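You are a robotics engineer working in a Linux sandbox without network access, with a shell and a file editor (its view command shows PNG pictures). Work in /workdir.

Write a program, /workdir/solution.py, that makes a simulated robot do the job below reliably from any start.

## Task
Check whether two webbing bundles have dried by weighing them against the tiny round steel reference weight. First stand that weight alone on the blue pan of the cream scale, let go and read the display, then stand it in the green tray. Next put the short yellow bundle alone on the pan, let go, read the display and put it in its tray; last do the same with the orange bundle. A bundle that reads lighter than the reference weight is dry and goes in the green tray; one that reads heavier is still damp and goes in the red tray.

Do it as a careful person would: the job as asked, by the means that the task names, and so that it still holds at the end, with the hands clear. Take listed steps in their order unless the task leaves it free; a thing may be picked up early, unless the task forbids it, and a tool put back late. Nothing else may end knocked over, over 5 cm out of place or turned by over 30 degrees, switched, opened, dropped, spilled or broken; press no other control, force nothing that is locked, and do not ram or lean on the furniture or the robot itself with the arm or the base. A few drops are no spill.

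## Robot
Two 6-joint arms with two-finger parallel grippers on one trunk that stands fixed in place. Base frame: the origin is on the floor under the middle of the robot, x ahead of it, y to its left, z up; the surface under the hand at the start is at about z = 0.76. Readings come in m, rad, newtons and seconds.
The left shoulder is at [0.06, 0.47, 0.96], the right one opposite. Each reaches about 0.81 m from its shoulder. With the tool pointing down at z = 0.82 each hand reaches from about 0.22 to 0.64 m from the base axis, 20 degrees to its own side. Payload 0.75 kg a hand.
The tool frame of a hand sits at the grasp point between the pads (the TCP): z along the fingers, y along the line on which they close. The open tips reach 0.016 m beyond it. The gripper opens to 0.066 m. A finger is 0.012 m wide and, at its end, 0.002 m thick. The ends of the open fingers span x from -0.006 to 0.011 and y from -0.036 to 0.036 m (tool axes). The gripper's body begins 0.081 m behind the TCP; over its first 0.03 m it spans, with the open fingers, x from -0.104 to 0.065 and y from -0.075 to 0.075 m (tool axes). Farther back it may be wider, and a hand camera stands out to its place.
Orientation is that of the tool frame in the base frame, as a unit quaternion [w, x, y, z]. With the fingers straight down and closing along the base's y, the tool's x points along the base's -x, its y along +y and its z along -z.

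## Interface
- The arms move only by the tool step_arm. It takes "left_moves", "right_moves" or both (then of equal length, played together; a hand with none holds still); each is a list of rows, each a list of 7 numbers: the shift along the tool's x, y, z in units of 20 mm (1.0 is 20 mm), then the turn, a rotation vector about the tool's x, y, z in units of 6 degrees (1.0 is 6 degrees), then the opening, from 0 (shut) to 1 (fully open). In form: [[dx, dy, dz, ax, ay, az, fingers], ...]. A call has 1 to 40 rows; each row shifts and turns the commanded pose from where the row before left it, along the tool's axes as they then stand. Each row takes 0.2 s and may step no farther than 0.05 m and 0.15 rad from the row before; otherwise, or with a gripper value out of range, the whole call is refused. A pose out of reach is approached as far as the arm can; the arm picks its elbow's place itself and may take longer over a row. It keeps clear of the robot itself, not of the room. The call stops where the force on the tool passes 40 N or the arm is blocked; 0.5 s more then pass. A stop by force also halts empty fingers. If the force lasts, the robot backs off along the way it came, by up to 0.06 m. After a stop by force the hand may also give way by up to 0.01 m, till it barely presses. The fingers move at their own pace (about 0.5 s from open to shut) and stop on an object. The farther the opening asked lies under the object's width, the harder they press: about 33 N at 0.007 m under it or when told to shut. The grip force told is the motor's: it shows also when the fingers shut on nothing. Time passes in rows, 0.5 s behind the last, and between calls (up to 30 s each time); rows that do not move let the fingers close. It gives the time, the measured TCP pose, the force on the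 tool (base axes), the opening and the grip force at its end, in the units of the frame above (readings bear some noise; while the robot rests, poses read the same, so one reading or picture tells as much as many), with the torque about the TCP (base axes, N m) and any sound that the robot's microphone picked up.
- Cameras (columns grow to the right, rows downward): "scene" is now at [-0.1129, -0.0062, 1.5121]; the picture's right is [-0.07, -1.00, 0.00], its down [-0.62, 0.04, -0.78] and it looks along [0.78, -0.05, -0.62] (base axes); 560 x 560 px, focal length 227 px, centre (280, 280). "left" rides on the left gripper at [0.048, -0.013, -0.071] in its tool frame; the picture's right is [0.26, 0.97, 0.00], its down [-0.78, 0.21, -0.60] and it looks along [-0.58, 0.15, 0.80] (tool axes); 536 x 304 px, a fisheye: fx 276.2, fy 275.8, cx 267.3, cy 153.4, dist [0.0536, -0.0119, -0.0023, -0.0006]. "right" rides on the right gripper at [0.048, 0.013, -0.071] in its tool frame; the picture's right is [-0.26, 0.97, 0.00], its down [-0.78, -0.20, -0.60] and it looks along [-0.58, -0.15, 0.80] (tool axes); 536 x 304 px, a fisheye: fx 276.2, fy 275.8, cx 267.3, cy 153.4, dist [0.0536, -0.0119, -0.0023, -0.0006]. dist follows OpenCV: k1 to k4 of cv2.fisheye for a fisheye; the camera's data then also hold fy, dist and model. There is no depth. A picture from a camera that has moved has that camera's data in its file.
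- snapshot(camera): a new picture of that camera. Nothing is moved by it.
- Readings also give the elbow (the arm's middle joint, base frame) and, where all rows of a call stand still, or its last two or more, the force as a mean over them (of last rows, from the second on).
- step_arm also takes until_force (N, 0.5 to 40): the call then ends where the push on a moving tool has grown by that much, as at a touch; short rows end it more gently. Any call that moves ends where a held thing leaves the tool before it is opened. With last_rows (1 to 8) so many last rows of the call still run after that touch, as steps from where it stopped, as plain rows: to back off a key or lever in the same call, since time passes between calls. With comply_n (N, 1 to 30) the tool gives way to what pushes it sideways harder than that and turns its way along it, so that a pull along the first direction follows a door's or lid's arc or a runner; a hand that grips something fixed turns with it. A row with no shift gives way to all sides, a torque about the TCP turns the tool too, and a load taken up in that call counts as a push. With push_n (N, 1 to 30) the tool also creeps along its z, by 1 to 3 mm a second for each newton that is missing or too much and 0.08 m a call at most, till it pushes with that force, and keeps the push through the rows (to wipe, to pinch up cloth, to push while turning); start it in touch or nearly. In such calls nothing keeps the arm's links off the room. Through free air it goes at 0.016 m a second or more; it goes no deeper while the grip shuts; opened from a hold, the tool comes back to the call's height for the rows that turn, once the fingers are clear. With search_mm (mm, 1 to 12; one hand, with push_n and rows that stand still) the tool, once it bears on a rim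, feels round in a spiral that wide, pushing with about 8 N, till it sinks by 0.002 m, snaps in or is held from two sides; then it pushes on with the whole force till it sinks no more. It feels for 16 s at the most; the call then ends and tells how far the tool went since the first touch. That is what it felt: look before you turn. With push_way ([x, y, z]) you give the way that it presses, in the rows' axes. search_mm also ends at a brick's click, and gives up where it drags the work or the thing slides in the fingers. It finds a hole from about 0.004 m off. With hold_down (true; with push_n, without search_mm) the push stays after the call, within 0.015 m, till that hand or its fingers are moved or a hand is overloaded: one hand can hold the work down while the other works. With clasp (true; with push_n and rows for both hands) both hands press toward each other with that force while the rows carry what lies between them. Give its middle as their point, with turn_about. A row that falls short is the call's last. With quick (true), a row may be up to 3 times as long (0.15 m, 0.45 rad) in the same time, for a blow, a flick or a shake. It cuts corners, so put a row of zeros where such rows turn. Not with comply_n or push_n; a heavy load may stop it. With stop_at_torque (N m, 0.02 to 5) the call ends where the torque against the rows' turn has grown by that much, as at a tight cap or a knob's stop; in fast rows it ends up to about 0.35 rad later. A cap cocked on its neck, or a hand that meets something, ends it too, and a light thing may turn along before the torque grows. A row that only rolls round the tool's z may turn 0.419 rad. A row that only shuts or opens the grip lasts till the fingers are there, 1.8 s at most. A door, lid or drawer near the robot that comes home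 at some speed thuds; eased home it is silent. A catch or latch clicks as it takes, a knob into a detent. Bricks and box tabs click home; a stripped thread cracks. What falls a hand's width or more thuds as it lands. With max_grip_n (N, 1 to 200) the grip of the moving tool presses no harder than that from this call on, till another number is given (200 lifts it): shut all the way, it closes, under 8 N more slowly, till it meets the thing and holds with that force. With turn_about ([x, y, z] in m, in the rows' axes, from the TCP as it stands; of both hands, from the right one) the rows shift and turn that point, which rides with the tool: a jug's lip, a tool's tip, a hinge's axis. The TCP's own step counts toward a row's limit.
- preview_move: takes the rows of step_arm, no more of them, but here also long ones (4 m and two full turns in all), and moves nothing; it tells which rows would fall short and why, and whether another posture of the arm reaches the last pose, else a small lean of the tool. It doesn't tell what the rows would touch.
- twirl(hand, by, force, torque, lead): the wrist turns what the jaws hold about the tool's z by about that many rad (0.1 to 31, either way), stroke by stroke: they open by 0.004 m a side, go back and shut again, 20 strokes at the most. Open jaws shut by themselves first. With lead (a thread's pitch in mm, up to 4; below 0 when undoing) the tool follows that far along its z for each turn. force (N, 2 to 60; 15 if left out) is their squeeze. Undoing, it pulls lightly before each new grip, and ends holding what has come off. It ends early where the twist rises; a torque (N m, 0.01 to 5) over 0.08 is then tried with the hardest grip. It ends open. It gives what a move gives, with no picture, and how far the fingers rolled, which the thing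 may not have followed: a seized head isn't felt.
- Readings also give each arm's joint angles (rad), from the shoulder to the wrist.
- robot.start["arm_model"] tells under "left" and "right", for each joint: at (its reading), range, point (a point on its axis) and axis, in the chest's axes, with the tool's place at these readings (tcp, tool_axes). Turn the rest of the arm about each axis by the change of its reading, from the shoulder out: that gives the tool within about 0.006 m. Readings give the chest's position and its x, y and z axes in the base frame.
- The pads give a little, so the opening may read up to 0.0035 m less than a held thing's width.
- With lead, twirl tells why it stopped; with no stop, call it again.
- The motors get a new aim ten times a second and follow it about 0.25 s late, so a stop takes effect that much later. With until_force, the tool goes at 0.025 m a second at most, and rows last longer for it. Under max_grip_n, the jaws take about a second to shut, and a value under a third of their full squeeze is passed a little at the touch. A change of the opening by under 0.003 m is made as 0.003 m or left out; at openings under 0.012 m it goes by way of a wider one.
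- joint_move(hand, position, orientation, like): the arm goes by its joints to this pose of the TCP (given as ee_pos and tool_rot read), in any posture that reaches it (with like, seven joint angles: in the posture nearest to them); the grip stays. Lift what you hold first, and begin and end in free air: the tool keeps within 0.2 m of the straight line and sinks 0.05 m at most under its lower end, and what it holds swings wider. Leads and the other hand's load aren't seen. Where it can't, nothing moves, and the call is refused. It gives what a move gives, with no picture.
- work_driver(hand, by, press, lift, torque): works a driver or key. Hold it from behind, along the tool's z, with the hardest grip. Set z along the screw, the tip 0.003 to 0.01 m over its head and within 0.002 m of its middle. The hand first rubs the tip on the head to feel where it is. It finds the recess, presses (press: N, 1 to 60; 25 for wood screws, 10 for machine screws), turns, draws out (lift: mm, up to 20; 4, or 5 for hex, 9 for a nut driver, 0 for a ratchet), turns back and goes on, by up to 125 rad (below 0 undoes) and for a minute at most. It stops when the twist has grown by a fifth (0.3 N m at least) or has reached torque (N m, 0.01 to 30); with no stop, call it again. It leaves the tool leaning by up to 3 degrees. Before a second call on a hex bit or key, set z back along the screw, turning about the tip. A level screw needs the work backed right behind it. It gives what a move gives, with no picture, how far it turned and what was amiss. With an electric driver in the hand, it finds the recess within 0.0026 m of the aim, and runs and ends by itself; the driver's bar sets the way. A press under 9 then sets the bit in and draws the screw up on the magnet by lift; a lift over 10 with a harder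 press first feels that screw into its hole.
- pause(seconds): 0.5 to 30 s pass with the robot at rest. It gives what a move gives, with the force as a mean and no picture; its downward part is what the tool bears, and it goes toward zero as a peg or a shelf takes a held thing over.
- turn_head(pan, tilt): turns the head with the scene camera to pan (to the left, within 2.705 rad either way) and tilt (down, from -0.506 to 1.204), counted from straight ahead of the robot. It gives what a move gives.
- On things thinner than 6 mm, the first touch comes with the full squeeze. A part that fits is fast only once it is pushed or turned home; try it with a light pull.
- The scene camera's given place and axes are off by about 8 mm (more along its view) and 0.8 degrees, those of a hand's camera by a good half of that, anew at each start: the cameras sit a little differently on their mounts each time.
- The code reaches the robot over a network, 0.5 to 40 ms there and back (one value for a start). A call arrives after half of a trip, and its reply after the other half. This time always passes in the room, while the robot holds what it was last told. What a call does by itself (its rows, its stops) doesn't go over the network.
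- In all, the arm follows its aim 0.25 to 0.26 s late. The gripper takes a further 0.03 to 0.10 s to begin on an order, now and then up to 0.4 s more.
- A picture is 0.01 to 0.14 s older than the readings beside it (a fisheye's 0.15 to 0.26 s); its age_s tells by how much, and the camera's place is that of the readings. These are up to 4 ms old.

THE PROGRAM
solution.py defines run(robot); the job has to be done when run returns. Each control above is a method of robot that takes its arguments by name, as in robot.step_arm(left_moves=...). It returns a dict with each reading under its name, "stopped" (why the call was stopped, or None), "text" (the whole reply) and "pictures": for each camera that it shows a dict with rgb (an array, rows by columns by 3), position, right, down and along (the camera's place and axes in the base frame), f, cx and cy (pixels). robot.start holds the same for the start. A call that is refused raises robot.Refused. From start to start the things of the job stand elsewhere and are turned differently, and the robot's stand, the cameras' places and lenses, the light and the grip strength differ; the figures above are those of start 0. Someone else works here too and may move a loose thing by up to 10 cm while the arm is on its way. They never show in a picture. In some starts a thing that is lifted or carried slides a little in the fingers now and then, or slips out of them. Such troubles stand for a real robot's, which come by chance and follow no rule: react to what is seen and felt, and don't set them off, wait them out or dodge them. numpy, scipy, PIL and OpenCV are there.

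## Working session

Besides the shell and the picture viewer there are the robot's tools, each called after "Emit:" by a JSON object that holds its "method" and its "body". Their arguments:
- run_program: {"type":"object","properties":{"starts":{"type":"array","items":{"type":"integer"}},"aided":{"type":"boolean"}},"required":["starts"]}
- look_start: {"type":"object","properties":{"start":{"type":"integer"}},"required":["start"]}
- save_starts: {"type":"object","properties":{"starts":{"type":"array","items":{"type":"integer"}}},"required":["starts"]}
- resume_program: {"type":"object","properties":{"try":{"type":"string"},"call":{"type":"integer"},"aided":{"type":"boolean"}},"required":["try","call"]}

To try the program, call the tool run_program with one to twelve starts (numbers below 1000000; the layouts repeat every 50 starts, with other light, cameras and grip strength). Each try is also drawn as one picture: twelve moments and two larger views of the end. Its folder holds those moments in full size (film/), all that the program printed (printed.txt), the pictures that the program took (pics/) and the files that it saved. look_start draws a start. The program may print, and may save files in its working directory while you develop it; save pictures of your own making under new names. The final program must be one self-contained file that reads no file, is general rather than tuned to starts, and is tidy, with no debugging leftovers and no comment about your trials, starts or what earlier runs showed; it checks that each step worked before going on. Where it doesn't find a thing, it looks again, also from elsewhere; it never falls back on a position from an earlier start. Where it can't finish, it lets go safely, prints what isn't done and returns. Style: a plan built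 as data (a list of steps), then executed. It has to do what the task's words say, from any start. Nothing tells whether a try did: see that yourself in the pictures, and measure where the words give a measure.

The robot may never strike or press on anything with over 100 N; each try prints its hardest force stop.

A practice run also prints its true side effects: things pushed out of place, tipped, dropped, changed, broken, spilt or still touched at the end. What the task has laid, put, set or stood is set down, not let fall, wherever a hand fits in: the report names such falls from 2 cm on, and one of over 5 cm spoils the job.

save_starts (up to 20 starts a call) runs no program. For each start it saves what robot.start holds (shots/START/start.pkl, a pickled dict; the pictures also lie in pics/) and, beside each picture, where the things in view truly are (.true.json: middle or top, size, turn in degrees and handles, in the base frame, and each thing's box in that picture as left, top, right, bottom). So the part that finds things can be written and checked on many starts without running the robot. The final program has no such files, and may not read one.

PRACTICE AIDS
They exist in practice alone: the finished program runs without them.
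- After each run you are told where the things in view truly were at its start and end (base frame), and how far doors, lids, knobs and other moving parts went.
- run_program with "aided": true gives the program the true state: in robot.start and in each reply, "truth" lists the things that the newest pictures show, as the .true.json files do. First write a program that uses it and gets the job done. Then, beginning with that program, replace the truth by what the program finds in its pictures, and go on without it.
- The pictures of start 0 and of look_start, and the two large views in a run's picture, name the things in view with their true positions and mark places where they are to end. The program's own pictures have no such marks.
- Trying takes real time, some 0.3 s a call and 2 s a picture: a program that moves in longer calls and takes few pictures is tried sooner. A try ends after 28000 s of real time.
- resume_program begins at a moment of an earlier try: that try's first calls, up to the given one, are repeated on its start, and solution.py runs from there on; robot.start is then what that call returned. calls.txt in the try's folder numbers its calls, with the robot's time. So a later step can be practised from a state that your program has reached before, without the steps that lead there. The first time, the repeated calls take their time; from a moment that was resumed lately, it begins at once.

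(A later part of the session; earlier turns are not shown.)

```bash
cd /workdir && cat src/c_pic.py src/d_belief.py
```

```text
# ------------------------------------------------------------------ pictures

class Picture:
    """One picture with its lens, and the posture of the arm that took it."""

    def __init__(self, camera, data, joints=None, opening=None):
        self.camera, self.joints, self.opening = camera, joints, opening
        self.rgb = np.ascontiguousarray(data["rgb"], np.uint8)
        axes = Rotation.from_matrix(np.array([data["right"], data["down"], data["along"]]).T).as_matrix()
        self.given_pose = frame(data["position"], axes)
        self.focal = np.array([data["f"], data.get("fy", data["f"])])
        self.centre = np.array([data["cx"], data["cy"]])
        self.bulge = np.r_[np.array(data["dist"])[::-1], 1.0] if data.get("model") == "fisheye" else None
        self.size = np.array(self.rgb.shape[1::-1])

    def project(self, points):
        """Pixels of points in the camera's frame."""
        if self.bulge is None:
            return self.centre + self.focal * points[..., :2] / np.maximum(points[..., 2:], 1e-6)
        radius = np.maximum(np.linalg.norm(points[..., :2], axis=-1, keepdims=True), 1e-9)
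        angle = np.minimum(np.arctan2(radius, points[..., 2:]), 1.5)
        return self.centre + self.focal * points[..., :2] * angle * np.polyval(self.bulge, angle ** 2) / radius

    def rays(self, pixels):
        """Unit directions of pixels in the camera's frame."""
        flat = (pixels - self.centre) / self.focal
        if self.bulge is None:
            return unit(np.c_[flat, np.ones(len(flat))])
        angle = radius = np.linalg.norm(flat, axis=1)
        for _ in range(6):
            angle = radius / np.polyval(self.bulge, angle ** 2)
        return np.c_[unit(flat) * np.sin(angle)[:, None], np.cos(angle)]

    def shows(self, pixels, margin=2):
        return np.all((pixels >= margin) & (pixels <= self.size - 1 - margin), axis=-1)

    @staticmethod
    def sample(image, pixels):
        """Values of an image at a table (rows by columns by 2) of pixels; zero outside."""
        pixels = np.clip(pixels, -9, 9999).astype(np.float32)
        return cv2.remap(image, pixels[..., 0], pixels[..., 1], cv2.INTER_LINEAR)

    @cached_property
    def smooth(self):
        return cv2.GaussianBlur(self.rgb.astype(np.float32), (0, 0), 0.7)

    @cached_property
    def hsv(self):
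        return cv2.cvtColor(self.smooth, cv2.COLOR_RGB2HSV) * np.float32([1, 255, 1])

    def coloured(self, name):
        """Mask of a colour, centred on the hue that its most vivid pixels have in this light."""
        hue, leeway, least_saturation = COLOUR[name]
        off = (self.hsv[..., 0] - hue + 180) % 360 - 180
        strong = (self.hsv[..., 1] > least_saturation) & (self.hsv[..., 2] > 40)
        vividness = cv2.erode(np.ptp(self.smooth, axis=2) * (strong & (np.abs(off) < leeway)), np.ones((3, 3)))
        vivid = vividness > max(0.75 * vividness.max(), 80)
        if vivid.sum() > 20:
            off = off - np.median(off[vivid])
        return cv2.morphologyEx((strong & (np.abs(off) < leeway)).astype(np.uint8), cv2.MORPH_OPEN, np.ones((3, 3)))

    def hull(self, points, margin=0):
        """Mask of the convex hull of points in the camera's frame, grown by a margin in pixels."""
        mask = np.zeros(self.rgb.shape[:2], np.uint8)
        corners = cv2.convexHull(np.round(np.clip(self.project(points), -3000, 3000)).astype(np.int32))
        return cv2.dilate(cv2.fillConvexPoly(mask, corners, 1), np.ones((2 * margin + 1,) * 2)) > 0

    @cached_property
    def _gradients(self):
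        """Colour gradients as a doubled-angle vector, their squared size, and the size that grain alone gives."""
        gx, gy = (cv2.Sobel(self.smooth, cv2.CV_32F, *order) / 8 for order in ((1, 0), (0, 1)))
        xx, yy, xy = (gx * gx).sum(2), (gy * gy).sum(2), (gx * gy).sum(2)
        return np.dstack([xx - yy, 2 * xy]), xx + yy, float(np.sqrt(np.percentile(xx + yy, 30)))

    @property
    def grain(self):
        return max(self._gradients[2], 0.6)

    @cached_property
    def edge_field(self):
        """Direction of the edges as a doubled-angle vector whose length nears 1 on a clear edge."""
        doubled, power, _ = self._gradients
        return doubled / (power + (5 * self.grain) ** 2)[..., None]


class Outline:
    """Sharp edges of a thing, as points with a direction, in the thing's frame."""

    def __init__(self, points, directions):
        self.points, self.directions = points, unit(directions)

    @classmethod
    def of_lines(cls, lines, spacing):
        points, directions = [], []
        for a, b in lines:
            count = max(4, round(np.linalg.norm(b - a) / spacing))
            points += [a + (b - a) * (k + 0.5) / count for k in range(count)]
            directions += [b - a] * count
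        return cls(np.array(points), np.array(directions))

    @classmethod
    def of_polygons(cls, polygons, spacing):
        return cls.of_lines([line for p in polygons for line in zip(p, np.roll(p, 1, axis=0))], spacing)

    @classmethod
    def of_weight(cls, viewer):
        facing = np.arctan2(viewer[1], viewer[0])
        rims = [(radius, height, facing + arc * k) for radius, height, arc in WEIGHT_RIMS
                for k in np.linspace(-0.95, 0.95, 20)]
        radius, height, angle = np.array(rims).T
        return cls(np.c_[radius * np.cos(angle), radius * np.sin(angle), height],
                   np.c_[-np.sin(angle), np.cos(angle), 0 * angle])

    def seen(self, picture, views):
        """Pixels and normals of the edges, for frames of the thing in the camera's frame."""
        pixels = picture.project(placed(views, self.points))
        along = unit(picture.project(placed(views, self.points + 1e-4 * self.directions)) - pixels)
        return pixels, along[..., ::-1] * [-1, 1]

    def match(self, picture, views):
        """For each of many views, how well the picture has these edges: 0 by chance, 1 at best."""
        scores = []
        for batch in np.array_split(views, len(views) // 4000 + 1):
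            pixels, normals = self.seen(picture, batch)
            field, (nx, ny) = picture.sample(picture.edge_field, pixels), np.moveaxis(normals, -1, 0)
            scores.append((field[..., 0] * (nx * nx - ny * ny) + field[..., 1] * 2 * nx * ny).mean(1))
        return np.concatenate(scores)

    def misfit(self, picture, view, reach):
        """Pair the edges with those in the picture; gives their distances in pixels as a function of the view."""
        pixels, normals = self.seen(picture, view)
        offsets = span(reach, 0.2)
        probes = pixels[:, None] + offsets[:, None] * normals[:, None]
        contrast = np.linalg.norm(picture.sample(picture.smooth, probes + normals[:, None])
                                  - picture.sample(picture.smooth, probes - normals[:, None]), axis=-1)
        best = np.argmax(contrast * (1 - 0.3 * (offsets / reach) ** 2), axis=1)
        found = pixels + offsets[best, None] * normals
        clear = ((contrast.max(1) > 7 * picture.grain) & (np.abs(offsets[best]) < reach - 0.1)
                 & picture.shows(pixels, reach + 2))
        points, found, normals = self.points[clear], found[clear], normals[clear]
        return lambda view: ((picture.project(placed(view, points)) - found) * normals).sum(1)


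def outside_box(rays, view, corners):
    """Angles by which rays miss a box with these eight corners; negative for those that meet it."""
    seen = placed(view, corners)
    planes = unit(np.cross(seen[BOX_EDGES[:, 0]], seen[BOX_EDGES[:, 1]]))
    planes = np.vstack([planes, -planes])
    planes = planes[(planes @ seen.T).max(1) < 1e-9]
    return (rays @ planes.T).max(1) if len(planes) else np.ones(len(rays))


def box_corners(length, width, height, inset=0.0):
    """Corners of a box whose underside may be drawn in all round."""
    return np.array([[x * (length / 2 - inset * (1 - z)), y * (width / 2 - inset * (1 - z)), z * height]
                     for x, y, z in product((-1, 1), (-1, 1), (0, 1))])


BOX_EDGES = np.array([(k, k | bit) for k in range(8) for bit in (1, 2, 4) if not k & bit])
CORNERS = {name: box_corners(*shape) for name, shape in SHOWN.items()}
FINGERS = Outline.of_lines([(a * [1, side, 1], b * [1, side, 1]) for side in (1, -1)
                            for a, b in zip(FINGER_OUTLINE, FINGER_OUTLINE[1:])], 0.0025)
PAN = PAN_MIDDLE + np.array([[1, 1, 0], [1, -1, 0], [-1, -1, 0], [-1, 1, 0]]) * np.r_[PAN_HALF, 0]
SCALE_TOP = Outline.of_polygons([PAN, PANEL, DISPLAY], 0.02)
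SCALE_FRONT = Outline.of_polygons([DISPLAY], 0.006)


# ------------------------------------------------------------------ what is known, and how well

class Belief:
    """A Kalman filter over where things stand, how the cameras sit, and how far the joints are off their readings."""

    PARTS = HANDS + ("left camera", "right camera", "scene camera") + tuple(SIZE)
    SLOT = {name: np.arange(6 * k, 6 * k + 6) for k, name in enumerate(PARTS)}
    SETTLED = np.array([0.004, 0.004, 0.0004, 0.004, 0.004, 0.06])
    GLIMPSED = np.array([0.012, 0.012, 0.0004, 0.004, 0.004, 0.1])
    SHIFTED = np.array([0.05, 0.05, 0.0004, 0.004, 0.004, 0.5])
    CREEPING = np.array([0.0005, 0.0005, 0.0, 0.0, 0.0, 0.004])
    SLIDING = np.array([0.003, 0.003, 0.003, 0.05, 0.05, 0.05])

    def __init__(self):
        self.mean, self.covariance = np.zeros(6 * len(self.PARTS)), np.eye(6 * len(self.PARTS))
        self.base = {}
        self.holder = {}
        for hand in HANDS:
            self.reset(hand, None, JOINT_ERROR)
        self.reset("scene camera", np.eye(4), [0.006, 0.006, 0.012, 0.012, 0.012, 0.012])

    def copy(self):
        return copy.deepcopy(self)

    def reset(self, name, pose, spread, holder=None):
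        """Forget a part and start anew from a pose; that of a held thing is given in its holder's tool frame."""
        slot = self.SLOT[name]
        self.base[name], self.holder[name], self.mean[slot] = pose, holder, 0
        self.covariance[slot], self.covariance[:, slot] = 0, 0
        self.loosen(name, spread)

    def loosen(self, name, spread):
        self.covariance[self.SLOT[name], self.SLOT[name]] += np.square(spread)

    def forget(self, name):
        self.base.pop(name, None)

    def knows(self, name):
        return name in self.base

    def pose(self, name, mean=None):
        return self.base[name] @ nudge((self.mean if mean is None else mean)[self.SLOT[name]])

    def joint_errors(self, hand):
        return self.mean[self.SLOT[hand]]

    def camera(self, picture, mean=None):
        """Frame of the camera that took a picture."""
        mean = self.mean if mean is None else mean
        pose = self.pose(picture.camera + " camera", mean)
        if picture.camera == "scene":
            return picture.given_pose @ pose
        return forward(picture.camera, picture.joints + mean[self.SLOT[picture.camera]]) @ pose

    def _rides_along(self, picture, name):
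        return name == "fingers" or self.holder[name] == picture.camera

    def view(self, picture, name, mean=None):
        """Frame of a thing, or of the camera's own fingers, in the camera's frame."""
        pose = np.eye(4) if name == "fingers" else self.pose(name, mean)
        if self._rides_along(picture, name):
            return inverse(self.pose(picture.camera + " camera", mean)) @ pose
        return inverse(self.camera(picture, mean)) @ pose

    def refined(self, picture, name, misfit, noise, tolerances):
        """The belief that best explains a misfit (pixels, as a function of the view), and what that costs.

        All pixels together count like a dozen independent ones with the given noise; those beyond
        the tolerance, which shrinks from round to round, count for little.
        """
        parts = [picture.camera + " camera"] + [name] * (name != "fingers")
        if picture.camera != "scene" and not self._rides_along(picture, name):
            parts.append(picture.camera)
        slots = np.concatenate([self.SLOT[part] for part in parts])
        gain = self.covariance[:, slots] @ inverse(np.linalg.cholesky(self.covariance[np.ix_(slots, slots)])).T
        z, identity, small = np.zeros(len(slots)), np.eye(len(slots)), 1e-5
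        for tolerance in tolerances:
            mean = self.mean + gain @ z
            view = self.view(picture, name, mean)
            errors = misfit(view)
            by_view = np.array([misfit(view @ nudge(small * axis)) - errors for axis in np.eye(6)]).T / small
            steps = inverse(view) @ [self.view(picture, name, mean + small * column) for column in gain.T] / small
            slopes = by_view @ steps[:, [0, 1, 2, 2, 0, 1], [3, 3, 3, 1, 2, 0]].T
            worth = min(1.0, 12 / max(len(errors), 1)) / noise ** 2
            weights = worth / (1 + (errors / tolerance) ** 2)
            curvature = identity + slopes.T @ (weights[:, None] * slopes)
            z = z - np.linalg.solve(curvature, z + slopes.T @ (weights * errors))
        result = self.copy()
        result.mean = self.mean + gain @ z
        result.covariance = self.covariance - gain @ (identity - inverse(curvature)) @ gain.T
        errors = misfit(result.view(picture, name))
        return result, z @ z + worth * tolerance ** 2 * np.log1p((errors / tolerance) ** 2).sum()

    def on_level(self, picture, pixels, height):
        """Where the rays of pixels meet a level plane; far away for those that do not."""
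        camera = self.camera(picture)
        rays = picture.rays(pixels) @ camera[:3, :3].T
        return camera[:3, 3] + rays * ((height - camera[2, 3]) / np.minimum(rays[:, 2], -1e-3))[:, None]

    def support(self, position):
        """What a thing at this position lies on, and the height of that surface."""
        for name in ("scale",) + TRAYS:
            if self.knows(name):
                local = placed(inverse(self.pose(name)), np.r_[position[:2], TABLE_Z][None])[0]
                if name == "scale" and np.all(np.abs(local - PAN_MIDDLE)[:2] < PAN_HALF):
                    return name, TABLE_Z + PAN_MIDDLE[2]
                if name in TRAYS and np.all(np.abs(local[:2]) < SIZE[name][:2] / 2):
                    return name, TABLE_Z + TRAY_FLOOR
        return "table", TABLE_Z
```

```bash
cd /workdir && cat src/e_see.py
```

```text
# ------------------------------------------------------------------ finding things in pictures
# Each see_... function returns an improved belief, or None if the picture does not show the thing.

WORKSPACE = np.array([[0.24, -0.78], [0.76, 0.62]])


def in_workspace(points):
    return np.all((points[..., :2] > WORKSPACE[0]) & (points[..., :2] < WORKSPACE[1]), axis=-1)


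def pixels_of(mask):
    return np.argwhere(mask)[:, ::-1].astype(float)


def behind_fingers(belief, picture):
    """Mask of what a hand camera's own fingers hide."""
    if picture.camera == "scene":
        return np.zeros(picture.rgb.shape[:2], bool)
    view = belief.view(picture, "fingers")
    left, right = (picture.hull(placed(view, finger_points(picture.opening, side)), 5) for side in (1, -1))
    return left | right


def see_outline(belief, picture, name, outline, first_view, noise):
    """Fit edges, starting from a view that a search has found. Gives the belief, its cost and the share that fits."""
    result, view = belief, first_view
    for reach in (4, 2.5, 2):
        misfit = outline.misfit(picture, view, reach)
        result, cost = belief.refined(picture, name, misfit, noise, (30, 4, 1.5, 0.8))
        view = result.view(picture, name)
    return result, cost, np.sum(np.abs(misfit(view)) < 1.2) / len(outline.points)


def see_fingers(belief, picture):
    """Learn how a hand camera sits from the outline of its open fingers."""
    offsets = grid(span(0.013, 0.0007), span(0.013, 0.0007), span(0.014, 0.002))
    views = shift(*offsets.T) @ belief.view(picture, "fingers")
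    best = views[np.argmax(FINGERS.match(picture, views))]
    result, _, share = see_outline(belief, picture, "fingers", FINGERS, best, 0.5)
    return result if share > 0.75 else None


def find_scale(belief, picture):
    """Search the scene picture for the pan, panel and display of the scale."""
    poses = grid(np.arange(0.42, 0.66, 0.007), span(0.3, 0.007), span(0.24, 0.04))
    poses = shift(poses[:, 0], poses[:, 1], TABLE_Z) @ turn("z", poses[:, 2])
    views = inverse(belief.camera(picture)) @ poses
    best = np.argmax(SCALE_TOP.match(picture, views))
    belief = belief.copy()
    belief.reset("scale", poses[best], Belief.SHIFTED)
    result, _, share = see_outline(belief, picture, "scale", SCALE_TOP, views[best], 0.7)
    return result if share > 0.55 else None


def see_display(belief, picture):
    offsets = grid(span(0.04, 0.002), span(0.04, 0.002), span(0.012, 0.006), span(0.12, 0.03))
    middle = shift(*DISPLAY.mean(0))
    views = belief.view(picture, "scale") @ middle @ shift(*offsets.T[:3]) @ turn("z", offsets[:, 3]) @ inverse(middle)
    best = views[np.argmax(SCALE_FRONT.match(picture, views))]
    result, _, share = see_outline(belief, picture, "scale", SCALE_FRONT, best, 1.5)
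    return result if share > 0.6 else None


def display_ink(belief, picture, across, down):
    """Darkness of the display, from 0 to 1, on a grid given in shares of its width and height."""
    points = (DISPLAY[0] + across[:, None] * (DISPLAY[1] - DISPLAY[0])
              + down[:, None, None] * (DISPLAY[3] - DISPLAY[0]))
    grey = picture.sample(picture.smooth, picture.project(placed(belief.view(picture, "scale"), points))).mean(2)
    return (grey.max() - grey) / max(np.ptp(grey), 1.0)


def read_display(belief, picture):
    """The grams on the display, or None if they cannot be read with confidence."""
    across, down = np.linspace(0.07, 0.93, 200), np.linspace(0.13, 0.675, 11)
    inked = across[display_ink(belief, picture, across, down).max(0) > 0.55]
    count = round((np.ptp(inked) + 0.024 - UNIT_WIDTH) / DIGIT_PITCH) if len(inked) else 0
    left, digits = (1 - UNIT_WIDTH - count * DIGIT_PITCH) / 2, ""
    for k in range(count):
        cell = left + DIGIT_PITCH * (k + np.linspace(0.05, 0.95, 10))
        inks = np.array([display_ink(belief, picture, cell + du, down + dv).ravel()
                         for du, dv in grid(span(0.018, 0.006), span(0.05, 0.025))])
        likeness = (unit(inks - inks.mean(1, keepdims=True)) @ DIGITS.T).max(0)
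        runner_up, best = np.argsort(likeness)[-2:]
        if likeness[best] < 0.75 or likeness[best] - likeness[runner_up] < 0.02:
            return None
        digits += str(best)
    return int(digits) if digits else None


def digit_shapes():
    rows = [[[".+#".index(mark) for mark in cell] for cell in line.split()] for line in DIGIT_ART.strip().splitlines()]
    shapes = np.array([cv2.GaussianBlur(shape, (0, 0), 0.6).ravel() for shape in np.float64(rows).swapaxes(0, 1)])
    return unit(shapes - shapes.mean(1, keepdims=True))


DIGITS = digit_shapes()


def rim_rays(picture, patch, hidden, slack):
    """Rays along the outer rim of a patch, without its dents and without where something else cuts it off."""
    rim = np.vstack(cv2.findContours(patch.astype(np.uint8), cv2.RETR_EXTERNAL, cv2.CHAIN_APPROX_NONE)[0])[:, 0]
    rays = picture.rays(rim)
    facing = rays @ Rotation.align_vectors([rays.mean(0)], [[0, 0, 1]])[0].as_matrix()
    flat = (picture.focal[0] * facing[:, :2] / np.maximum(facing[:, 2:], 0.2)).astype(np.float32)
    hull = cv2.convexHull(flat)
    outer = np.array([cv2.pointPolygonTest(hull, point, True) for point in flat.tolist()]) < slack
    free = cv2.dilate(hidden.astype(np.uint8), np.ones((5, 5)))[rim[:, 1], rim[:, 0]] == 0
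    rays = rays[outer & free & picture.shows(rim)]
    return rays[::len(rays) // 200 + 1]


def fit_box(belief, picture, name, patch, hidden):
    """Fit a thing's box to the rim of a coloured patch. Gives the belief, its cost, and whether the patch suits."""
    focal, corners = picture.focal[0], CORNERS[name]
    noise = np.hypot(0.6, 0.001 * focal / np.linalg.norm(belief.view(picture, name)[:3, 3]))
    rays = rim_rays(picture, patch, hidden, 2 * noise)
    if len(rays) < 25:
        return belief, np.inf, False

    def misfit(view):
        return outside_box(rays, view, corners) * focal + 0.3

    result, cost = belief.refined(picture, name, misfit, noise, noise * np.array([30, 12, 6, 3, 2, 1.2, 1, 1]))
    view = result.view(picture, name)
    box = picture.hull(placed(view, box_edges(corners.min(0), corners.max(0)))) & ~hidden
    stray = np.mean(outside_box(picture.rays(pixels_of(patch)[::3]), view, corners) * focal > 2.5 * noise)
    fitting = np.mean(np.abs(misfit(view)) < 2 * noise)
    return result, cost, stray < 0.05 and fitting > 0.5 and np.sum(patch & box) > 0.4 * box.sum()


def see_box(belief, picture, name, radius=0.16):
    """Find a tray or bundle by its colour: where it is believed to be, or else within a radius of there."""
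    hidden = behind_fingers(belief, picture)
    count, labels, stats, centres = cv2.connectedComponentsWithStats(picture.coloured(name) * ~hidden)
    blobs = [k for k in np.argsort(-stats[:, 4]) if k > 0 and stats[k, 4] >= 20]
    known, stays, cost_of_staying = belief.knows(name), None, np.inf
    if known:
        near = picture.hull(placed(belief.view(picture, name), box_edges(*bounds(SIZE[name]))), 12)
        patch = np.isin(labels, [k for k in blobs if near[labels == k].mean() > 0.6])
        if patch.any():
            result, cost, suits = fit_box(belief, picture, name, patch, hidden)
            stays, cost_of_staying = (result, cost) if suits else (None, np.inf)
        if belief.holder[name] or cost_of_staying < 25:
            return stays
        if not radius:
            return None
    level = belief.pose(name)[2, 3] if known else TABLE_Z
    places = belief.on_level(picture, centres, level + SIZE[name][2] / 2)
    blobs = [k for k in blobs if in_workspace(places[k])
             and (not known or np.linalg.norm((places[k] - belief.pose(name)[:3, 3])[:2]) < radius + SIZE[name][0] / 3)]
    best, least_cost = stays, cost_of_staying - 15
    for seed in blobs[:3]:
        patch = np.isin(labels, [k for k in blobs if np.linalg.norm(places[k] - places[seed]) < 0.75 * SIZE[name][0]
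                                 and stats[k, 4] > 0.05 * stats[seed, 4]])
        for pose in box_guesses(belief, picture, name, patch, level):
            shifted = belief.copy()
            shifted.reset(name, pose, Belief.SHIFTED)
            result, cost, suits = fit_box(shifted, picture, name, patch, hidden)
            if suits and cost < least_cost:
                best, least_cost = result, cost
    return best


def box_guesses(belief, picture, name, patch, level):
    """Rough poses of a box from the rectangle that its patch covers, taken both ways round."""
    spots = belief.on_level(picture, pixels_of(patch), level + SIZE[name][2] / 2)
    middle, _, angle = cv2.minAreaRect(spots[:, :2].astype(np.float32))
    height = TABLE_Z if name in TRAYS else belief.support(np.array(middle))[1]
    if height != level:
        spots = belief.on_level(picture, pixels_of(patch), height + SIZE[name][2] / 2)
        middle, _, angle = cv2.minAreaRect(spots[:, :2].astype(np.float32))
    return shift(*middle, height) @ turn("z", np.radians([angle, angle + 90]))


def find_crates(belief, picture):
    """Footprints (frame and size) of the blue crates in the scene picture."""
    scale = picture.hull(placed(belief.view(picture, "scale"), box_edges(*bounds(SIZE["scale"]))), 3)
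    blue = (picture.coloured("blue") > 0) & ~scale
    count, labels = cv2.connectedComponents(cv2.dilate(blue.astype(np.uint8), np.ones((11, 11))))
    crates = []
    for k in range(1, count):
        spots = belief.on_level(picture, pixels_of(blue & (labels == k)), TABLE_Z)
        spots = spots[in_workspace(spots), :2]
        if len(spots) > 150:
            low, high = np.percentile(spots, [0.5, 99.5], axis=0)
            crates.append((shift(*(low + high) / 2, TABLE_Z), np.r_[high - low, CRATE_HEIGHT]))
    return crates


def weight_spots(belief, picture):
    """Places where the scene picture has a small dark glint on a plain ground, likeliest first."""
    value = picture.smooth.mean(2)
    glint = cv2.morphologyEx(value, cv2.MORPH_BLACKHAT, np.ones((9, 9)))
    glint = cv2.GaussianBlur(glint, (0, 0), 1.2) * (np.ptp(picture.smooth, axis=2) < 45)
    for name in ("scale",) + TRAYS + BUNDLES:
        if belief.knows(name):
            glint[picture.hull(placed(belief.view(picture, name), box_edges(*bounds(SIZE[name]))), 1)] = 0
    peaks = pixels_of((glint == cv2.dilate(glint, np.ones((7, 7)))) & (glint > 8))
    spots = belief.on_level(picture, peaks, TABLE_Z + 0.03)
    angles = np.linspace(0, 2 * np.pi, 16, endpoint=False)
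    around = picture.sample(value, peaks[:, None] + 8 * np.c_[np.cos(angles), np.sin(angles)])
    scores = picture.sample(glint, peaks[None])[0] * np.median(around, axis=1) ** 2
    return [np.r_[spots[k, :2], TABLE_Z] for k in np.argsort(-scores) if in_workspace(spots[k])]


def see_weight(belief, picture, radius=0.14):
    """Find the upright weight by the rims of its knob and shoulder, within a radius of where it is believed to be."""
    view, held = belief.view(picture, "weight"), belief.holder["weight"]
    outline = Outline.of_weight(inverse(view)[:3, 3])
    pixel = np.linalg.norm(view[:3, 3]) / picture.focal[0]
    for reach in (0.008,) if held else (0.02, radius) if radius else (0.02,):
        offsets = grid(span(reach, 2 * pixel), span(reach, 2 * pixel), [0.0])
        scores = outline.match(picture, view @ shift(*offsets.T))
        rough = offsets[np.argsort(-scores)[:40], None] + grid(span(pixel, pixel), span(pixel, pixel), [0.0])
        toward = unit(inverse(view)[:3, 3])
        offsets = (rough.reshape(-1, 1, 3) + span(0.015, 0.005)[:, None] * toward).reshape(-1, 3)
        scores = outline.match(picture, view @ shift(*offsets.T))
        best = offsets[np.argmax(scores)]
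        found = view @ shift(*best)
        exact = Outline.of_weight(inverse(found)[:3, 3])
        result, cost, share = see_outline(belief, picture, "weight", exact, found, 0.8)
        if not held and (cost > 25 or share < 0.5):
            shifted = belief.copy()
            shifted.reset("weight", belief.pose("weight") @ shift(*best[:2]), Belief.SHIFTED)
            result, cost, share = see_outline(shifted, picture, "weight", exact, found, 0.8)
        DEBUG.append((reach, round(float(scores.max()), 2), round(float(cost), 1), share))
        if scores.max() > 0.4 and share >= 0.5:
            return result
    return None


def see(belief, picture, name, radius):
    if name == "scale":
        return see_display(belief, picture)
    return see_weight(belief, picture, radius) if name == "weight" else see_box(belief, picture, name, radius)


DEBUG = []
```

```bash
cd /workdir && cat src/f_plan.py src/g_arm.py
```

```text
# ------------------------------------------------------------------ choosing grips, spots and viewpoints
# Choices are ranked by a cost: under 1 is easy, 4 is tight, and above HOPELESS is not tried.

HOPELESS = 22.0
_FINGER = finger_points(0.0, 1)
HAND_POINTS = np.vstack([_FINGER, _FINGER * [1, -1, 1]] + [box_edges(*block, 0.016) for block in HAND_BLOCKS])
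HAND_SIDES = np.zeros_like(HAND_POINTS)
HAND_SIDES[:len(_FINGER), 1], HAND_SIDES[len(_FINGER):2 * len(_FINGER), 1] = 1, -1


class Grip(NamedTuple):
    hand: str
    tool: np.ndarray  # in the thing's frame
    opening: float
    gap: float  # between each open finger and the thing


def hand_points(opening):
    return HAND_POINTS + np.multiply.outer(opening / 2, HAND_SIDES)


def raised(frames, lift):
    return shift(z=lift) @ frames


def within_reach(hand, tools):
    """Tool frames, drawn toward the shoulder where the arm would be stretched out."""
    wrists = tools[..., :3, 3] - WRIST_TO_TCP * tools[..., :3, 2] - SHOULDER[hand]
    excess = np.maximum(np.linalg.norm(wrists, axis=-1, keepdims=True) - LONGEST_REACH, 0)
    return shift(*np.moveaxis(-excess * unit(wrists), -1, 0)) @ tools


def strain(hand, tools):
    joints = joints_for(hand, tools)
    return ((np.abs(joints - np.clip(joints, *JOINT_EASE)) / JOINT_GIVE) ** 4).sum(-1)


def crowding(gap, wanted):
    return 4 * (np.maximum(wanted - gap, 0) / wanted) ** 2 + 600 * np.maximum(-gap, 0)


class Room:
    """Everything that stands on the table, as boxes to keep clear of."""

    def __init__(self, belief, crates, without=()):
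        boxes = [(pose, *bounds(size)) for pose, size in crates]
        if "table" not in without:
            boxes.append((shift(0.8, 0, TABLE_Z - 0.1), *bounds(np.array([1.1, 2.0, 0.1]))))
        for name in SIZE:
            if name in without or not belief.knows(name) or belief.holder[name]:
                continue
            low, high = bounds(SIZE[name])
            if name in TRAYS:
                for wall in np.eye(3, dtype=bool)[:2]:
                    boxes.append((belief.pose(name), low, np.where(wall, low + TRAY_WALL, high)))
                    boxes.append((belief.pose(name), np.where(wall, high - TRAY_WALL, low), high))
            else:
                boxes.append((belief.pose(name), low, high))
        self.boxes = [(inverse(pose @ shift(*(low + high) / 2)), (high - low) / 2) for pose, low, high in boxes]

    def gap(self, points, enough=0.06):
        """Least distance of each set of points from the boxes; negative inside one."""
        least = np.full(points.shape[:-2], enough)
        flat = points.reshape(-1, 3)
        extent = grid(*zip(flat.min(0), flat.max(0)))
        for into, half in self.boxes:
            corners = placed(into, extent)
            if np.all(corners.min(0) < half + enough) and np.all(corners.max(0) > -half - enough):
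                beyond = np.abs(placed(into, points)) - half
                distance = np.linalg.norm(np.maximum(beyond, 0), axis=-1) + np.minimum(beyond.max(-1), 0)
                least = np.minimum(least, distance.min(-1))
        return least


def grip_shapes(name):
    """Ways to hold a thing that points along x: tool frames, openings, gaps and what each costs by itself."""
    _, width, height = SIZE[name]
    if name == "weight":
        options = grid(np.radians([0, 10, 20, 27, 34]), [0.0], [0.0], [0.009, 0.016])
    else:
        options = grid(np.radians(np.arange(-20, 41, 10)), np.radians(span(18, 4.5)), span(0.04, 0.01),
                       [0.004, 0.007, 0.012] if width < 0.05 else [0.012])
    tilt, roll, offset, gap = options.T
    across = width * np.cos(roll) + (height - 0.004) * np.abs(np.sin(roll))
    opening = np.minimum(across + 2 * gap, FULL_OPENING)
    gap = (opening - across) / 2
    upright = shift(offset, 0, min(height / 2, 0.015)) @ turn("x", roll)
    leaning = turn("y", np.pi - tilt) @ shift(*-PINCH)
    lowest_tip = placed(upright @ leaning, hand_points(opening))[..., 2].min(-1)
    tip_height = (0.006 if name == "weight" else 0.007) - 0.012 * np.abs(roll)
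    tools = upright @ shift(z=(tip_height - lowest_tip) / np.cos(roll)) @ leaning
    cost = ((offset * width / 0.0014) ** 2 + (roll / 0.25) ** 2 + (roll / 0.27) ** 6 + 0.4 * (tilt / 0.6) ** 2
            + 1.5 * (0.003 / np.maximum(gap, 1e-4)) ** 2)
    return tools, opening, gap, cost


class Landing:
    """The spots at which a thing can be set down on the scale's pan or in a tray."""

    def __init__(self, belief, crates, name, place, taker=None):
        on_pan = place == "scale"
        half = PAN_HALF - 0.015 if on_pan else SIZE[place][:2] / 2 - TRAY_WALL
        x, y, yaw = grid(span(half[0], 0.015), span(half[1], 0.015), np.arange(24) * np.pi / 12).T
        spots = shift(x, y) @ turn("z", yaw)
        edge = (half - np.abs(placed(spots, box_corners(*SIZE[name]))[..., :2])).min((1, 2))
        cost = crowding(edge, 0.03 if on_pan else 0.025)
        if not on_pan and name != LOADS[-1]:
            cost += (1.5 if name == "weight" else 0.4) * np.maximum(1 - np.abs(y) / 0.07, 0) ** 2
        spots = shift(*PAN_MIDDLE if on_pan else (0, 0, TRAY_FLOOR)) @ spots
        self.spots, self.cost = spots[edge > 0.004], cost[edge > 0.004]
        self.poses = belief.pose(place) @ self.spots
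        self.room = Room(belief, crates, without=(name, "table") + ("scale",) * on_pan)
        others = Room(belief, [], without=(name, "table", "scale") + TRAYS)
        self.cost += crowding(others.gap(placed(self.poses, box_edges(*bounds(SIZE[name])))), 0.03)
        if taker:
            tools, _, _, cost = (values[::3] for values in grip_shapes(name))
            tools = np.concatenate([tools, turn("z", np.pi) @ tools])[np.tile(cost, 2) < 3]
            self.cost += np.min([strain(taker, raised(self.poses @ tool, 0.04)) for tool in tools], axis=0)

    def best(self, hand, tool, opening, to_beat=np.inf):
        """Cost and frame (in the place's frame) of the best spot for a thing held with this tool frame."""
        tools = self.poses @ tool
        cost = self.cost + strain(hand, raised(tools, 0.04))
        order, found = np.argsort(cost), None
        for batch in np.array_split(order, len(order) // 100 + 1):
            if cost[batch[0]] >= to_beat:
                break
            total = cost[batch] + crowding(self.room.gap(placed(tools[batch], hand_points(opening))), 0.028)
            if total.min() < to_beat:
                to_beat, found = total.min(), self.spots[batch[np.argmin(total)]]
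        return (np.inf, None) if found is None else (to_beat, found)


def best_grip(belief, crates, name, landing, hands=HANDS):
    """The grip that serves best both for taking a thing and for landing it, or None."""
    pose = belief.pose(name)
    room = Room(belief, crates, without=(name, "table") + ("scale",) * (belief.support(pose[:3, 3])[0] == "scale"))
    shapes, opening, gap, own_cost = grip_shapes(name)
    headings = turn("z", np.arange(24) * np.pi / 12 if name == "weight" else np.array([0, np.pi]))
    tools = pose @ headings[:, None] @ shapes
    crowded = np.array([crowding(room.gap(placed(row, hand_points(opening))), 0.016) for row in tools])
    least, best = HOPELESS, None
    for hand in hands:
        costs = own_cost + crowded + strain(hand, raised(tools, 0.04)) + 0.05 * joints_for(hand, tools)[..., 5] ** 2
        taking = costs.min(0)
        for k in np.argsort(taking):
            if taking[k] + landing.cost.min() >= least:
                break
            cost, spot = landing.best(hand, shapes[k], opening[k], least - taking[k])
            if spot is not None:
                least = taking[k] + cost
                best = Grip(hand, headings[np.argmin(costs[:, k])] @ shapes[k], opening[k], gap[k])
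    return best


def viewpoints(belief, crates, hand, name, target, distance, like):
    """Tool frames that show a target just above the fingertips: the one most like a given frame, then other ones."""
    heading, tilt = grid(np.arange(24) * np.pi / 12, np.radians([-10, 0, 10, 20, 30])).T
    mount, axes = belief.pose(hand + " camera"), pointing(heading, tilt)
    rise = 0.3 if name == "scale" else 0.2 if name == "weight" else 0.1
    sight = placed(mount @ turn("x", rise), np.linspace([0, 0, 0], [0, 0, distance], 25))
    tools = shift(*(target - placed(axes, sight)[:, -1]).T) @ axes
    cost = (strain(hand, tools) + 0.5 * ((joints_for(hand, tools) - joints_for(hand, like)) ** 2).sum(1)
            + 2 * (tilt - 0.1) ** 2
            + crowding(Room(belief, crates).gap(placed(tools, hand_points(FULL_OPENING))), 0.04)
            + crowding(Room(belief, crates, without=(name, "table")).gap(placed(tools, sight[:-4])), 0.02))
    while cost.min() < HOPELESS:
        best = np.argmin(cost)
        yield tools[best]
        cost += 30 * (np.cos(heading - heading[best]) > 0.8)


# ------------------------------------------------------------------ moving an arm

class Arm:
    """One arm, steered joint by joint so that each joint's friction can be allowed for. All angles are as read."""

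    def __init__(self, robot, hand):
        self.robot, self.hand = robot, hand
        self.lag, self.fingers = JOINT_LAG.copy(), FULL_OPENING
        self._note(robot.start)
        self.command = self.joints

    def _note(self, reply):
        axes = Rotation.from_quat(np.roll(reply[self.hand + "_tool_rot"], -1)).as_matrix()
        self.tool = frame(reply[self.hand + "_ee_pos"], axes)
        self.joints, self.opening = joints_for(self.hand, self.tool), reply[self.hand + "_opening"]

    def jump(self, tool):
        """Go to a pose by the robot's own joint move, after which the command is known exactly."""
        orientation = np.roll(Rotation.from_matrix(tool[:3, :3]).as_quat(), 1)
        self._note(self.robot.joint_move(hand=self.hand, position=tool[:3, 3].tolist(), orientation=orientation.tolist()))
        self.command = joints_for(self.hand, tool)

    def _rows_needed(self, a, b, speed):
        step = step_between(forward(self.hand, a), forward(self.hand, b))
        return int(max(np.linalg.norm(step[:3]) / speed, np.abs(b - a).max() / (4 * speed),
                       np.linalg.norm(step[3:]) / (4 * speed))) + 1

    def _send(self, commands, still=2):
        """Play joint commands as rows. Gives the reason if the arm stopped short."""
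        path = [self.command]
        for command in commands:
            path += list(np.linspace(path[-1], command, self._rows_needed(path[-1], command, 0.033) + 1)[1:])
        tools = forward(self.hand, np.array(path + path[-1:] * still))
        units = np.repeat([0.02, np.radians(6)], 3)
        rows = [[*(step_between(a, b) / units).tolist(), float(self.fingers / FULL_OPENING)]
                for a, b in zip(tools, tools[1:])]
        for first in range(0, len(rows), 40):
            reply = self.robot.step_arm(**{self.hand + "_moves": rows[first:first + 40]})
            self._note(reply)
            stopped = reply["stopped"] or ("out of reach" if "out of reach" in reply["text"] else None)
            if stopped:
                self.command = self.joints
                return stopped
        self.command = path[-1]
        return None

    def follow(self, corners, speed, free=True):
        """Move through joint postures, each joint led by its lag. In free air the lags are learnt on the way."""
        commands, lead, way = [], self.command - corners[0], np.zeros(6)
        for a, b in zip(corners, corners[1:]):
            way = np.clip((b - a) / 0.001, -1, 1)
            wanted = self.lag.mean(0) + way * np.ptp(self.lag, axis=0) / 2
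            if np.abs(wanted - lead).max() > 0.008:
                commands.append(a + 0.85 * wanted + 0.15 * self.lag.mean(0))
            lead = wanted
            commands += list(np.linspace(a, b, self._rows_needed(a, b, speed) + 1)[1:] + lead)
        stopped = self._send(commands)
        short = corners[-1] - self.joints
        if free and not stopped and np.abs(short).max() < 0.02:
            self.lag += 0.6 * short * np.array([way == -1, way == 1])
            self.lag = np.sort(np.clip(self.lag, JOINT_LAG - 0.018, JOINT_LAG + 0.018), axis=0)
        return stopped

    def relax(self):
        """Stay in place and stop pushing."""
        return self._send([self.joints + self.lag.mean(0)], still=1)

    def set_fingers(self, opening):
        self.fingers = opening
        return self._send([], still=6)
```

```bash
cd /workdir && cat src/h_job.py
```

```text
# ------------------------------------------------------------------ the job

class Setback(Exception):
    """Something went amiss that another attempt may put right."""


class Unfinished(Exception):
    """A step cannot be done."""


class Job:
    def __init__(self, robot):
        self.robot = robot
        self.arms = {hand: Arm(robot, hand) for hand in HANDS}
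        self.hand, self.parked = "right", set()
        self.belief, self.crates = Belief(), []
        self.grams, self.homes = {}, {}
        self.held, self.grip = None, None
        for hand, arm in self.arms.items():
            mount = inverse(arm.tool) @ Picture(hand, robot.start["pictures"][hand]).given_pose
            self.belief.reset(hand + " camera", mount, [0.004, 0.004, 0.005, 0.006, 0.006, 0.006])

    # ---- steps of the plan

    def survey(self):
        """Find the scale, the trays and the things, and learn how the hand cameras sit."""
        for hand, arm in self.arms.items():
            arm.jump(shift(*PARKED[hand]) @ pointing(0, 0))
            self.parked.add(hand)
        for picture in self.overviews():
            if not self.belief.knows("scale"):
                self.belief = find_scale(self.belief, picture) or self.belief
            for name in TRAYS + BUNDLES:
                self.belief = see_box(self.belief, picture, name) or self.belief
            if all(self.belief.knows(name) for name in ("scale",) + TRAYS):
                self.crates = find_crates(self.belief, picture)
                break
        else:
            raise Unfinished("the scale or a tray is not to be seen")
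        for hand in HANDS:
            self.attempt(self.study_fingers, hand)

    def put(self, name, place, taker=None):
        """Set a thing down on the scale or in a tray; with a taker, so that this hand can reach it there."""
        self.attempt(self.carry, name, place, taker, times=8)
        self.homes[name] = place
        print(f"{name}: set down, {place}")

    def read(self, name):
        self.grams[name] = self.attempt(self.read_scale, name)
        print(f"{name}: reads {self.grams[name]} g")

    def sort(self, name):
        if self.grams[name] == self.grams["weight"]:
            raise Unfinished(f"{name} reads the same as the reference weight")
        tray = "green" if self.grams[name] < self.grams["weight"] else "red"
        if not best_grip(self.belief, self.crates, name, Landing(self.belief, self.crates, name, tray)):
            self.put(name, "scale", taker=self.nearest_hand(tray))
        self.put(name, tray)

    def finish(self):
        """See that everything is still in its tray, and take the hands away."""
        for name in reversed(LOADS):
            self.attempt(self.find, name)
            if self.resting_place(name) != self.homes[name]:
                self.put(name, self.homes[name])
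        self.attempt(self.park)

    def give_up(self):
        """Set down what is held, where that can be done, and take the hands away."""
        try:
            if self.held:
                self.attempt(self.land, "scale", times=2)
        except Unfinished:
            self.attempt(self.lay_down, 0.4, times=2)
        self.attempt(self.park)

    def attempt(self, action, *arguments, times=3):
        for _ in range(times):
            try:
                return action(*arguments)
            except (Setback, self.robot.Refused) as setback:
                reason = str(setback)
                print("setback:", reason)
                self.back_off()
        raise Unfinished(reason)

    # ---- moving

    @property
    def arm(self):
        return self.arms[self.hand]

    @property
    def tool(self):
        """Where the tool at work truly is, as far as is known."""
        return forward(self.hand, self.arm.joints + self.belief.joint_errors(self.hand))

    def use(self, hand):
        if hand != self.hand:
            self.park()
            self.hand = hand

    def nearest_hand(self, name):
        return "left" if self.belief.pose(name)[1, 3] > 0 else "right"

    def park(self):
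        if self.hand not in self.parked:
            self.travel(shift(*PARKED[self.hand]) @ pointing(0, 0))
            self.parked.add(self.hand)

    def postures(self, tools):
        """The joint readings at which the tool truly has these frames."""
        return joints_for(self.hand, within_reach(self.hand, np.array(tools))) - self.belief.joint_errors(self.hand)

    def drive(self, corners, speed, free=True):
        before = self.arm.joints
        self.parked.discard(self.hand)
        stopped = self.arm.follow(corners, speed, free)
        travel = np.abs(self.arm.joints - before)
        self.belief.loosen(self.hand, JOINT_PLAY + JOINT_DRIFT * np.minimum(travel + 0.15 * travel.sum(), 1.2))
        self.check_hold()
        if stopped:
            raise Setback(f"the {self.hand} arm stopped: {stopped}")

    def move(self, goal, speed=GENTLE, free=True):
        """Move the tool along a straight line."""
        self.drive(np.vstack([self.arm.joints, self.postures(line(self.tool, goal))]), speed, free)

    def travel(self, goal):
        """Move the tool up, across and down, no higher than it takes to clear everything."""
        start, room, points = self.tool, Room(self.belief, self.crates), hand_points(FULL_OPENING)
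        if self.held:
            points = np.vstack([points, placed(self.belief.pose(self.held), box_edges(*bounds(SIZE[self.held])))])
        for height in np.arange(min(start[2, 3], goal[2, 3]), 1.2, 0.01):
            ends = np.array([raised(end, max(height - end[2, 3], 0)) for end in (start, goal)])
            across = np.linspace(*joints_for(self.hand, within_reach(self.hand, ends)), 40)
            if room.gap(placed(forward(self.hand, across), points)).min() > 0.027:
                break
        corners = line(start, ends[0]) + [ends[1]] + line(ends[1], goal)
        self.drive(np.vstack([self.arm.joints, self.postures(corners)]), BRISK)

    def back_off(self):
        """Rise out of whatever the hand is in, and take up the command afresh."""
        lift = np.clip(TABLE_Z + 0.16 - self.tool[2, 3], 0.03, 0.08)
        try:
            self.move(raised(self.tool, lift), free=False)
        except (Setback, self.robot.Refused) as setback:
            print("setback:", setback)
        try:
            self.arm.jump(forward(self.hand, self.arm.joints + self.arm.lag.mean(0)))
        except self.robot.Refused as refusal:
            print("setback:", refusal)

    def open_to(self, opening):
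        if abs(self.arm.fingers - opening) > 0.001 and self.arm.set_fingers(opening):
            raise Setback("the fingers met something as they moved")

    # ---- looking

    def snapshot(self, camera):
        data = self.robot.snapshot(camera=camera)["pictures"][camera]
        for name in TRAYS + LOADS:
            self.belief.loosen(name, Belief.SLIDING if name == self.held else Belief.CREEPING)
        return Picture(camera, data, self.arm.joints, self.arm.opening)

    def overviews(self):
        """Pictures of the table from the head, turned a new way for each."""
        self.park()
        for pan, tilt in ((0.0, 0.95), (-0.35, 0.85), (0.35, 0.85)):
            self.robot.turn_head(pan=pan, tilt=tilt)
            self.robot.pause(seconds=0.5)
            yield self.snapshot("scene")

    def look(self, name, radius=0.0, landmarks=TRAYS + BUNDLES):
        """Take a picture with the hand at work and learn from it. Gives the picture if it shows the thing."""
        picture = self.snapshot(self.hand)
        for other in landmarks:
            if other != name and self.belief.knows(other) and other != self.held:
                self.belief = see(self.belief, picture, other, radius) or self.belief
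        seen = see(self.belief, picture, name, radius)
        self.belief = seen or self.belief
        return picture if seen else None

    def visit(self, name, like=None, count=3):
        """Take the hand at work to one viewpoint of a thing after another."""
        middle = DISPLAY.mean(0) if name == "scale" else SIZE[name] * [0, 0, 0.6]
        target = placed(self.belief.pose(name), middle[None])[0]
        if like is None:
            heading = np.arctan2(*(target - SHOULDER[self.hand])[1::-1])
            like = shift(*target) @ pointing(heading, 0.2)
        distance = {"weight": 0.17, "scale": 0.2, "yellow": 0.23, "orange": 0.26}.get(name, 0.3)
        for tool in islice(viewpoints(self.belief, self.crates, self.hand, name, target, distance, like), count):
            self.travel(tool)
            self.open_to(FULL_OPENING)
            yield tool

    def study_fingers(self, hand):
        """Learn how a hand's camera sits, from its open fingers against the nearer tray."""
        self.use(hand)
        tray = min(TRAYS, key=lambda name: np.linalg.norm(self.belief.pose(name)[:3, 3] - SHOULDER[hand]))
        for _ in self.visit(tray, count=4):
            picture = self.snapshot(hand)
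            studied = see_fingers(self.belief, picture)
            if studied:
                self.belief = see_box(studied, picture, tray) or studied
                return
        raise Setback(f"the {hand} camera does not show its fingers clearly")

    def seen_at_rest(self, name):
        """Look until two pictures running show a thing in the same place."""
        before = None
        for _ in range(6):
            if not self.look(name, radius=0.14):
                return False
            now = inverse(self.tool) @ self.belief.pose(name)
            if before is not None and not has_moved(name, before, now, 0.003):
                return True
            before = now
            self.robot.pause(seconds=0.6)
        return False

    def inspect(self, name, like=None, count=3):
        return any(self.seen_at_rest(name) for _ in self.visit(name, like, count))

    def find(self, name, grip=None):
        """See a thing from close by: where it is believed to be, or else wherever the head camera shows it."""
        if self.belief.knows(name):
            if grip or strain(self.hand, shift(*self.belief.pose(name)[:2, 3], 0.9) @ pointing(0, 0.5)) > 40:
                self.use(grip.hand if grip else self.nearest_hand(name))
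            if self.inspect(name, self.belief.pose(name) @ grip.tool if grip else None, count=2):
                return
            self.belief.forget(name)
        for picture in self.overviews():
            if name == "weight":
                leads = [shift(*spot) for spot in weight_spots(self.belief, picture)[:3]]
            else:
                seen = see_box(self.belief, picture, name)
                leads = [seen.pose(name)] if seen else []
            for pose in leads:
                self.belief.reset(name, pose, Belief.GLIMPSED)
                self.use(self.nearest_hand(name))
                if self.inspect(name, count=2):
                    return
                self.belief.forget(name)
            self.park()
        raise Setback(f"{name} is not to be seen")

    def resting_place(self, name):
        return self.belief.support(self.belief.pose(name)[:3, 3])[0]

    def read_scale(self, name):
        """Read the display, with the hand well off the pan, until two readings running agree."""
        for _ in self.visit("scale"):
            before = None
            for _ in range(4):
                self.robot.pause(seconds=1.0)
                picture = self.look("scale", landmarks=())
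                grams = read_display(self.belief, picture) if picture else None
                if grams is None:
                    break
                if grams and grams == before:
                    return grams
                before = grams
        self.carry(name, "scale")
        raise Setback("the display shows no steady weight")

    # ---- taking and setting down

    def carry(self, name, place, taker=None):
        if not self.held:
            self.take(name, place, taker)
        self.land(place, taker)
        if not self.look(name):
            self.find(name)
        if self.resting_place(name) != place:
            raise Setback(f"{name} has not come to rest in its place")

    def choose_grip(self, name, place, taker):
        grip = best_grip(self.belief, self.crates, name, Landing(self.belief, self.crates, name, place, taker))
        if not grip:
            self.belief.forget(name)
            raise Setback(f"no hand can take {name} from where it lies")
        return grip

    def take(self, name, place, taker):
        if not self.belief.knows(name):
            self.find(name)
        self.find(name, self.choose_grip(name, place, taker))
        self.grip = grip = self.choose_grip(name, place, taker)
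        self.use(grip.hand)
        self.close_in(name, grip)
        self.arm.set_fingers(0.0)
        width = SIZE[name][1]
        if not width - 0.008 < self.arm.opening < width + 0.008:
            self.open_to(grip.opening)
            raise Setback(f"the fingers did not close on {name}")
        self.held = name
        self.belief.reset(name, inverse(self.tool) @ self.belief.pose(name), Belief.SLIDING, holder=self.hand)
        self.move(raised(self.tool, 0.03))

    def close_in(self, name, grip):
        """Come down on a thing in stages, with a look and a correction at each, until it lies between the fingers."""
        planned = self.belief.pose(name)
        tips = placed(grip.tool, hand_points(grip.opening))[:, 2].min()
        hover = SIZE[name][2] - tips + 0.007

        def goal(lift, back=0.0):
            tool = self.belief.pose(name) @ grip.tool
            return shift(*back * unit(tool[:3, 0] * [1, 1, 0])) @ raised(tool, lift)

        def check(landmarks):
            if not self.look(name, landmarks=landmarks) or has_moved(name, planned, self.belief.pose(name), 0.012):
                raise Setback(f"{name} is no longer where it was")

        self.travel(goal(hover + 0.045, 0.025))
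        self.open_to(grip.opening)
        check(TRAYS)
        self.move(goal(hover + 0.015))
        for _ in range(6):
            check(())
            miss = step_between(self.tool, goal(self.tool[2, 3] - goal(0)[2, 3]))
            if (self.tool[2, 3] < goal(hover + 0.005)[2, 3] and abs(miss[0]) < 0.004 and abs(miss[5]) < 0.04
                    and abs(miss[1]) < max(0.35 * grip.gap, 0.0012)):
                break
            self.move(goal(hover))
        for lift in (hover - 0.016, 0.0):
            self.move(goal(lift), free=False)
            if self.tool[2, 3] > goal(lift + 0.006)[2, 3]:
                raise Setback(f"a finger met something on the way down to {name}")

    def check_hold(self):
        if self.held and self.arm.opening < 0.5 * SIZE[self.held][1]:
            name = self.let_go(Belief.SHIFTED)
            raise Setback(f"{name} has slipped out of the fingers")

    def let_go(self, spread):
        """Believe the held thing to rest on whatever lies under it."""
        name, self.held = self.held, None
        pose = self.tool @ self.belief.pose(name)
        level = self.belief.support(pose[:3, 3])[1]
        self.belief.reset(name, shift(*pose[:2, 3], level) @ turn("z", np.arctan2(pose[1, 0], pose[0, 0])), spread)
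        return name

    def land(self, place, taker=None):
        """Carry the held thing over a place, lower it until it rests there, and let go."""
        name = self.held
        self.look(name, landmarks=())
        landing = Landing(self.belief, self.crates, name, place, taker)
        cost, spot = landing.best(self.hand, inverse(self.belief.pose(name)), self.grip.opening)

        def goal(lift):
            return raised(self.belief.pose(place) @ spot @ inverse(self.belief.pose(name)), lift)

        self.travel(goal(0.035 if place == "scale" else 0.09))
        self.look(name, landmarks=TRAYS)
        self.move(goal(0.02))
        self.lay_down(0.045)

    def lay_down(self, depth):
        """Lower the held thing in short steps until the tool no longer follows, then open and rise."""
        start, read = self.tool, self.arm.tool[2, 3]
        steps = self.postures([raised(start, -drop) for drop in np.arange(0, depth, 0.004)])
        for k in range(1, len(steps)):
            self.drive(steps[k - 1:k + 1], GENTLE, free=False)
            if self.arm.tool[2, 3] - (read - 0.004 * k) > 0.0055:
                break
        else:
            raise Setback(f"{self.held} did not come to rest")
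        self.arm.relax()
        name = self.let_go(Belief.SETTLED)
        self.open_to(self.grip.opening)
        self.move(raised(self.tool, SIZE[name][2] + 0.01))


def line(start, goal):
    """Frames along the straight line from one frame to another, without the first."""
    step = step_between(start, goal)
    if np.abs(step).max() < 1e-6:
        return [goal]
    count = int(np.linalg.norm(step[:3]) / 0.03) + 1
    return [start @ nudge(step * k / count) for k in range(1, count + 1)]


def has_moved(name, before, after, tolerance):
    """Whether a thing's middle or ends lie elsewhere; a bundle is the same either way round."""
    ends = np.outer([-0.5, 0.5], [0.0 if name == "weight" else SIZE[name][0], 0, 0])
    a, b = placed(before, ends), placed(after, ends)
    return min(np.linalg.norm(a - b, axis=1).max(), np.linalg.norm(a - b[::-1], axis=1).max()) > tolerance


def run(robot):
    job = Job(robot)
    for number, (action, *arguments) in enumerate(PLAN):
        try:
            getattr(job, action)(*arguments)
        except (Unfinished, Setback, robot.Refused) as reason:
            print(f"Stopped: {reason}. Not done:", "; ".join(" ".join(step) for step in PLAN[number:]))
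            try:
                job.give_up()
            except Unfinished as reason:
                print(f"The hands could not be taken away: {reason}")
            return
    print("Done:", ", ".join(f"{name} in the {tray} tray" for name, tray in job.homes.items()))
```

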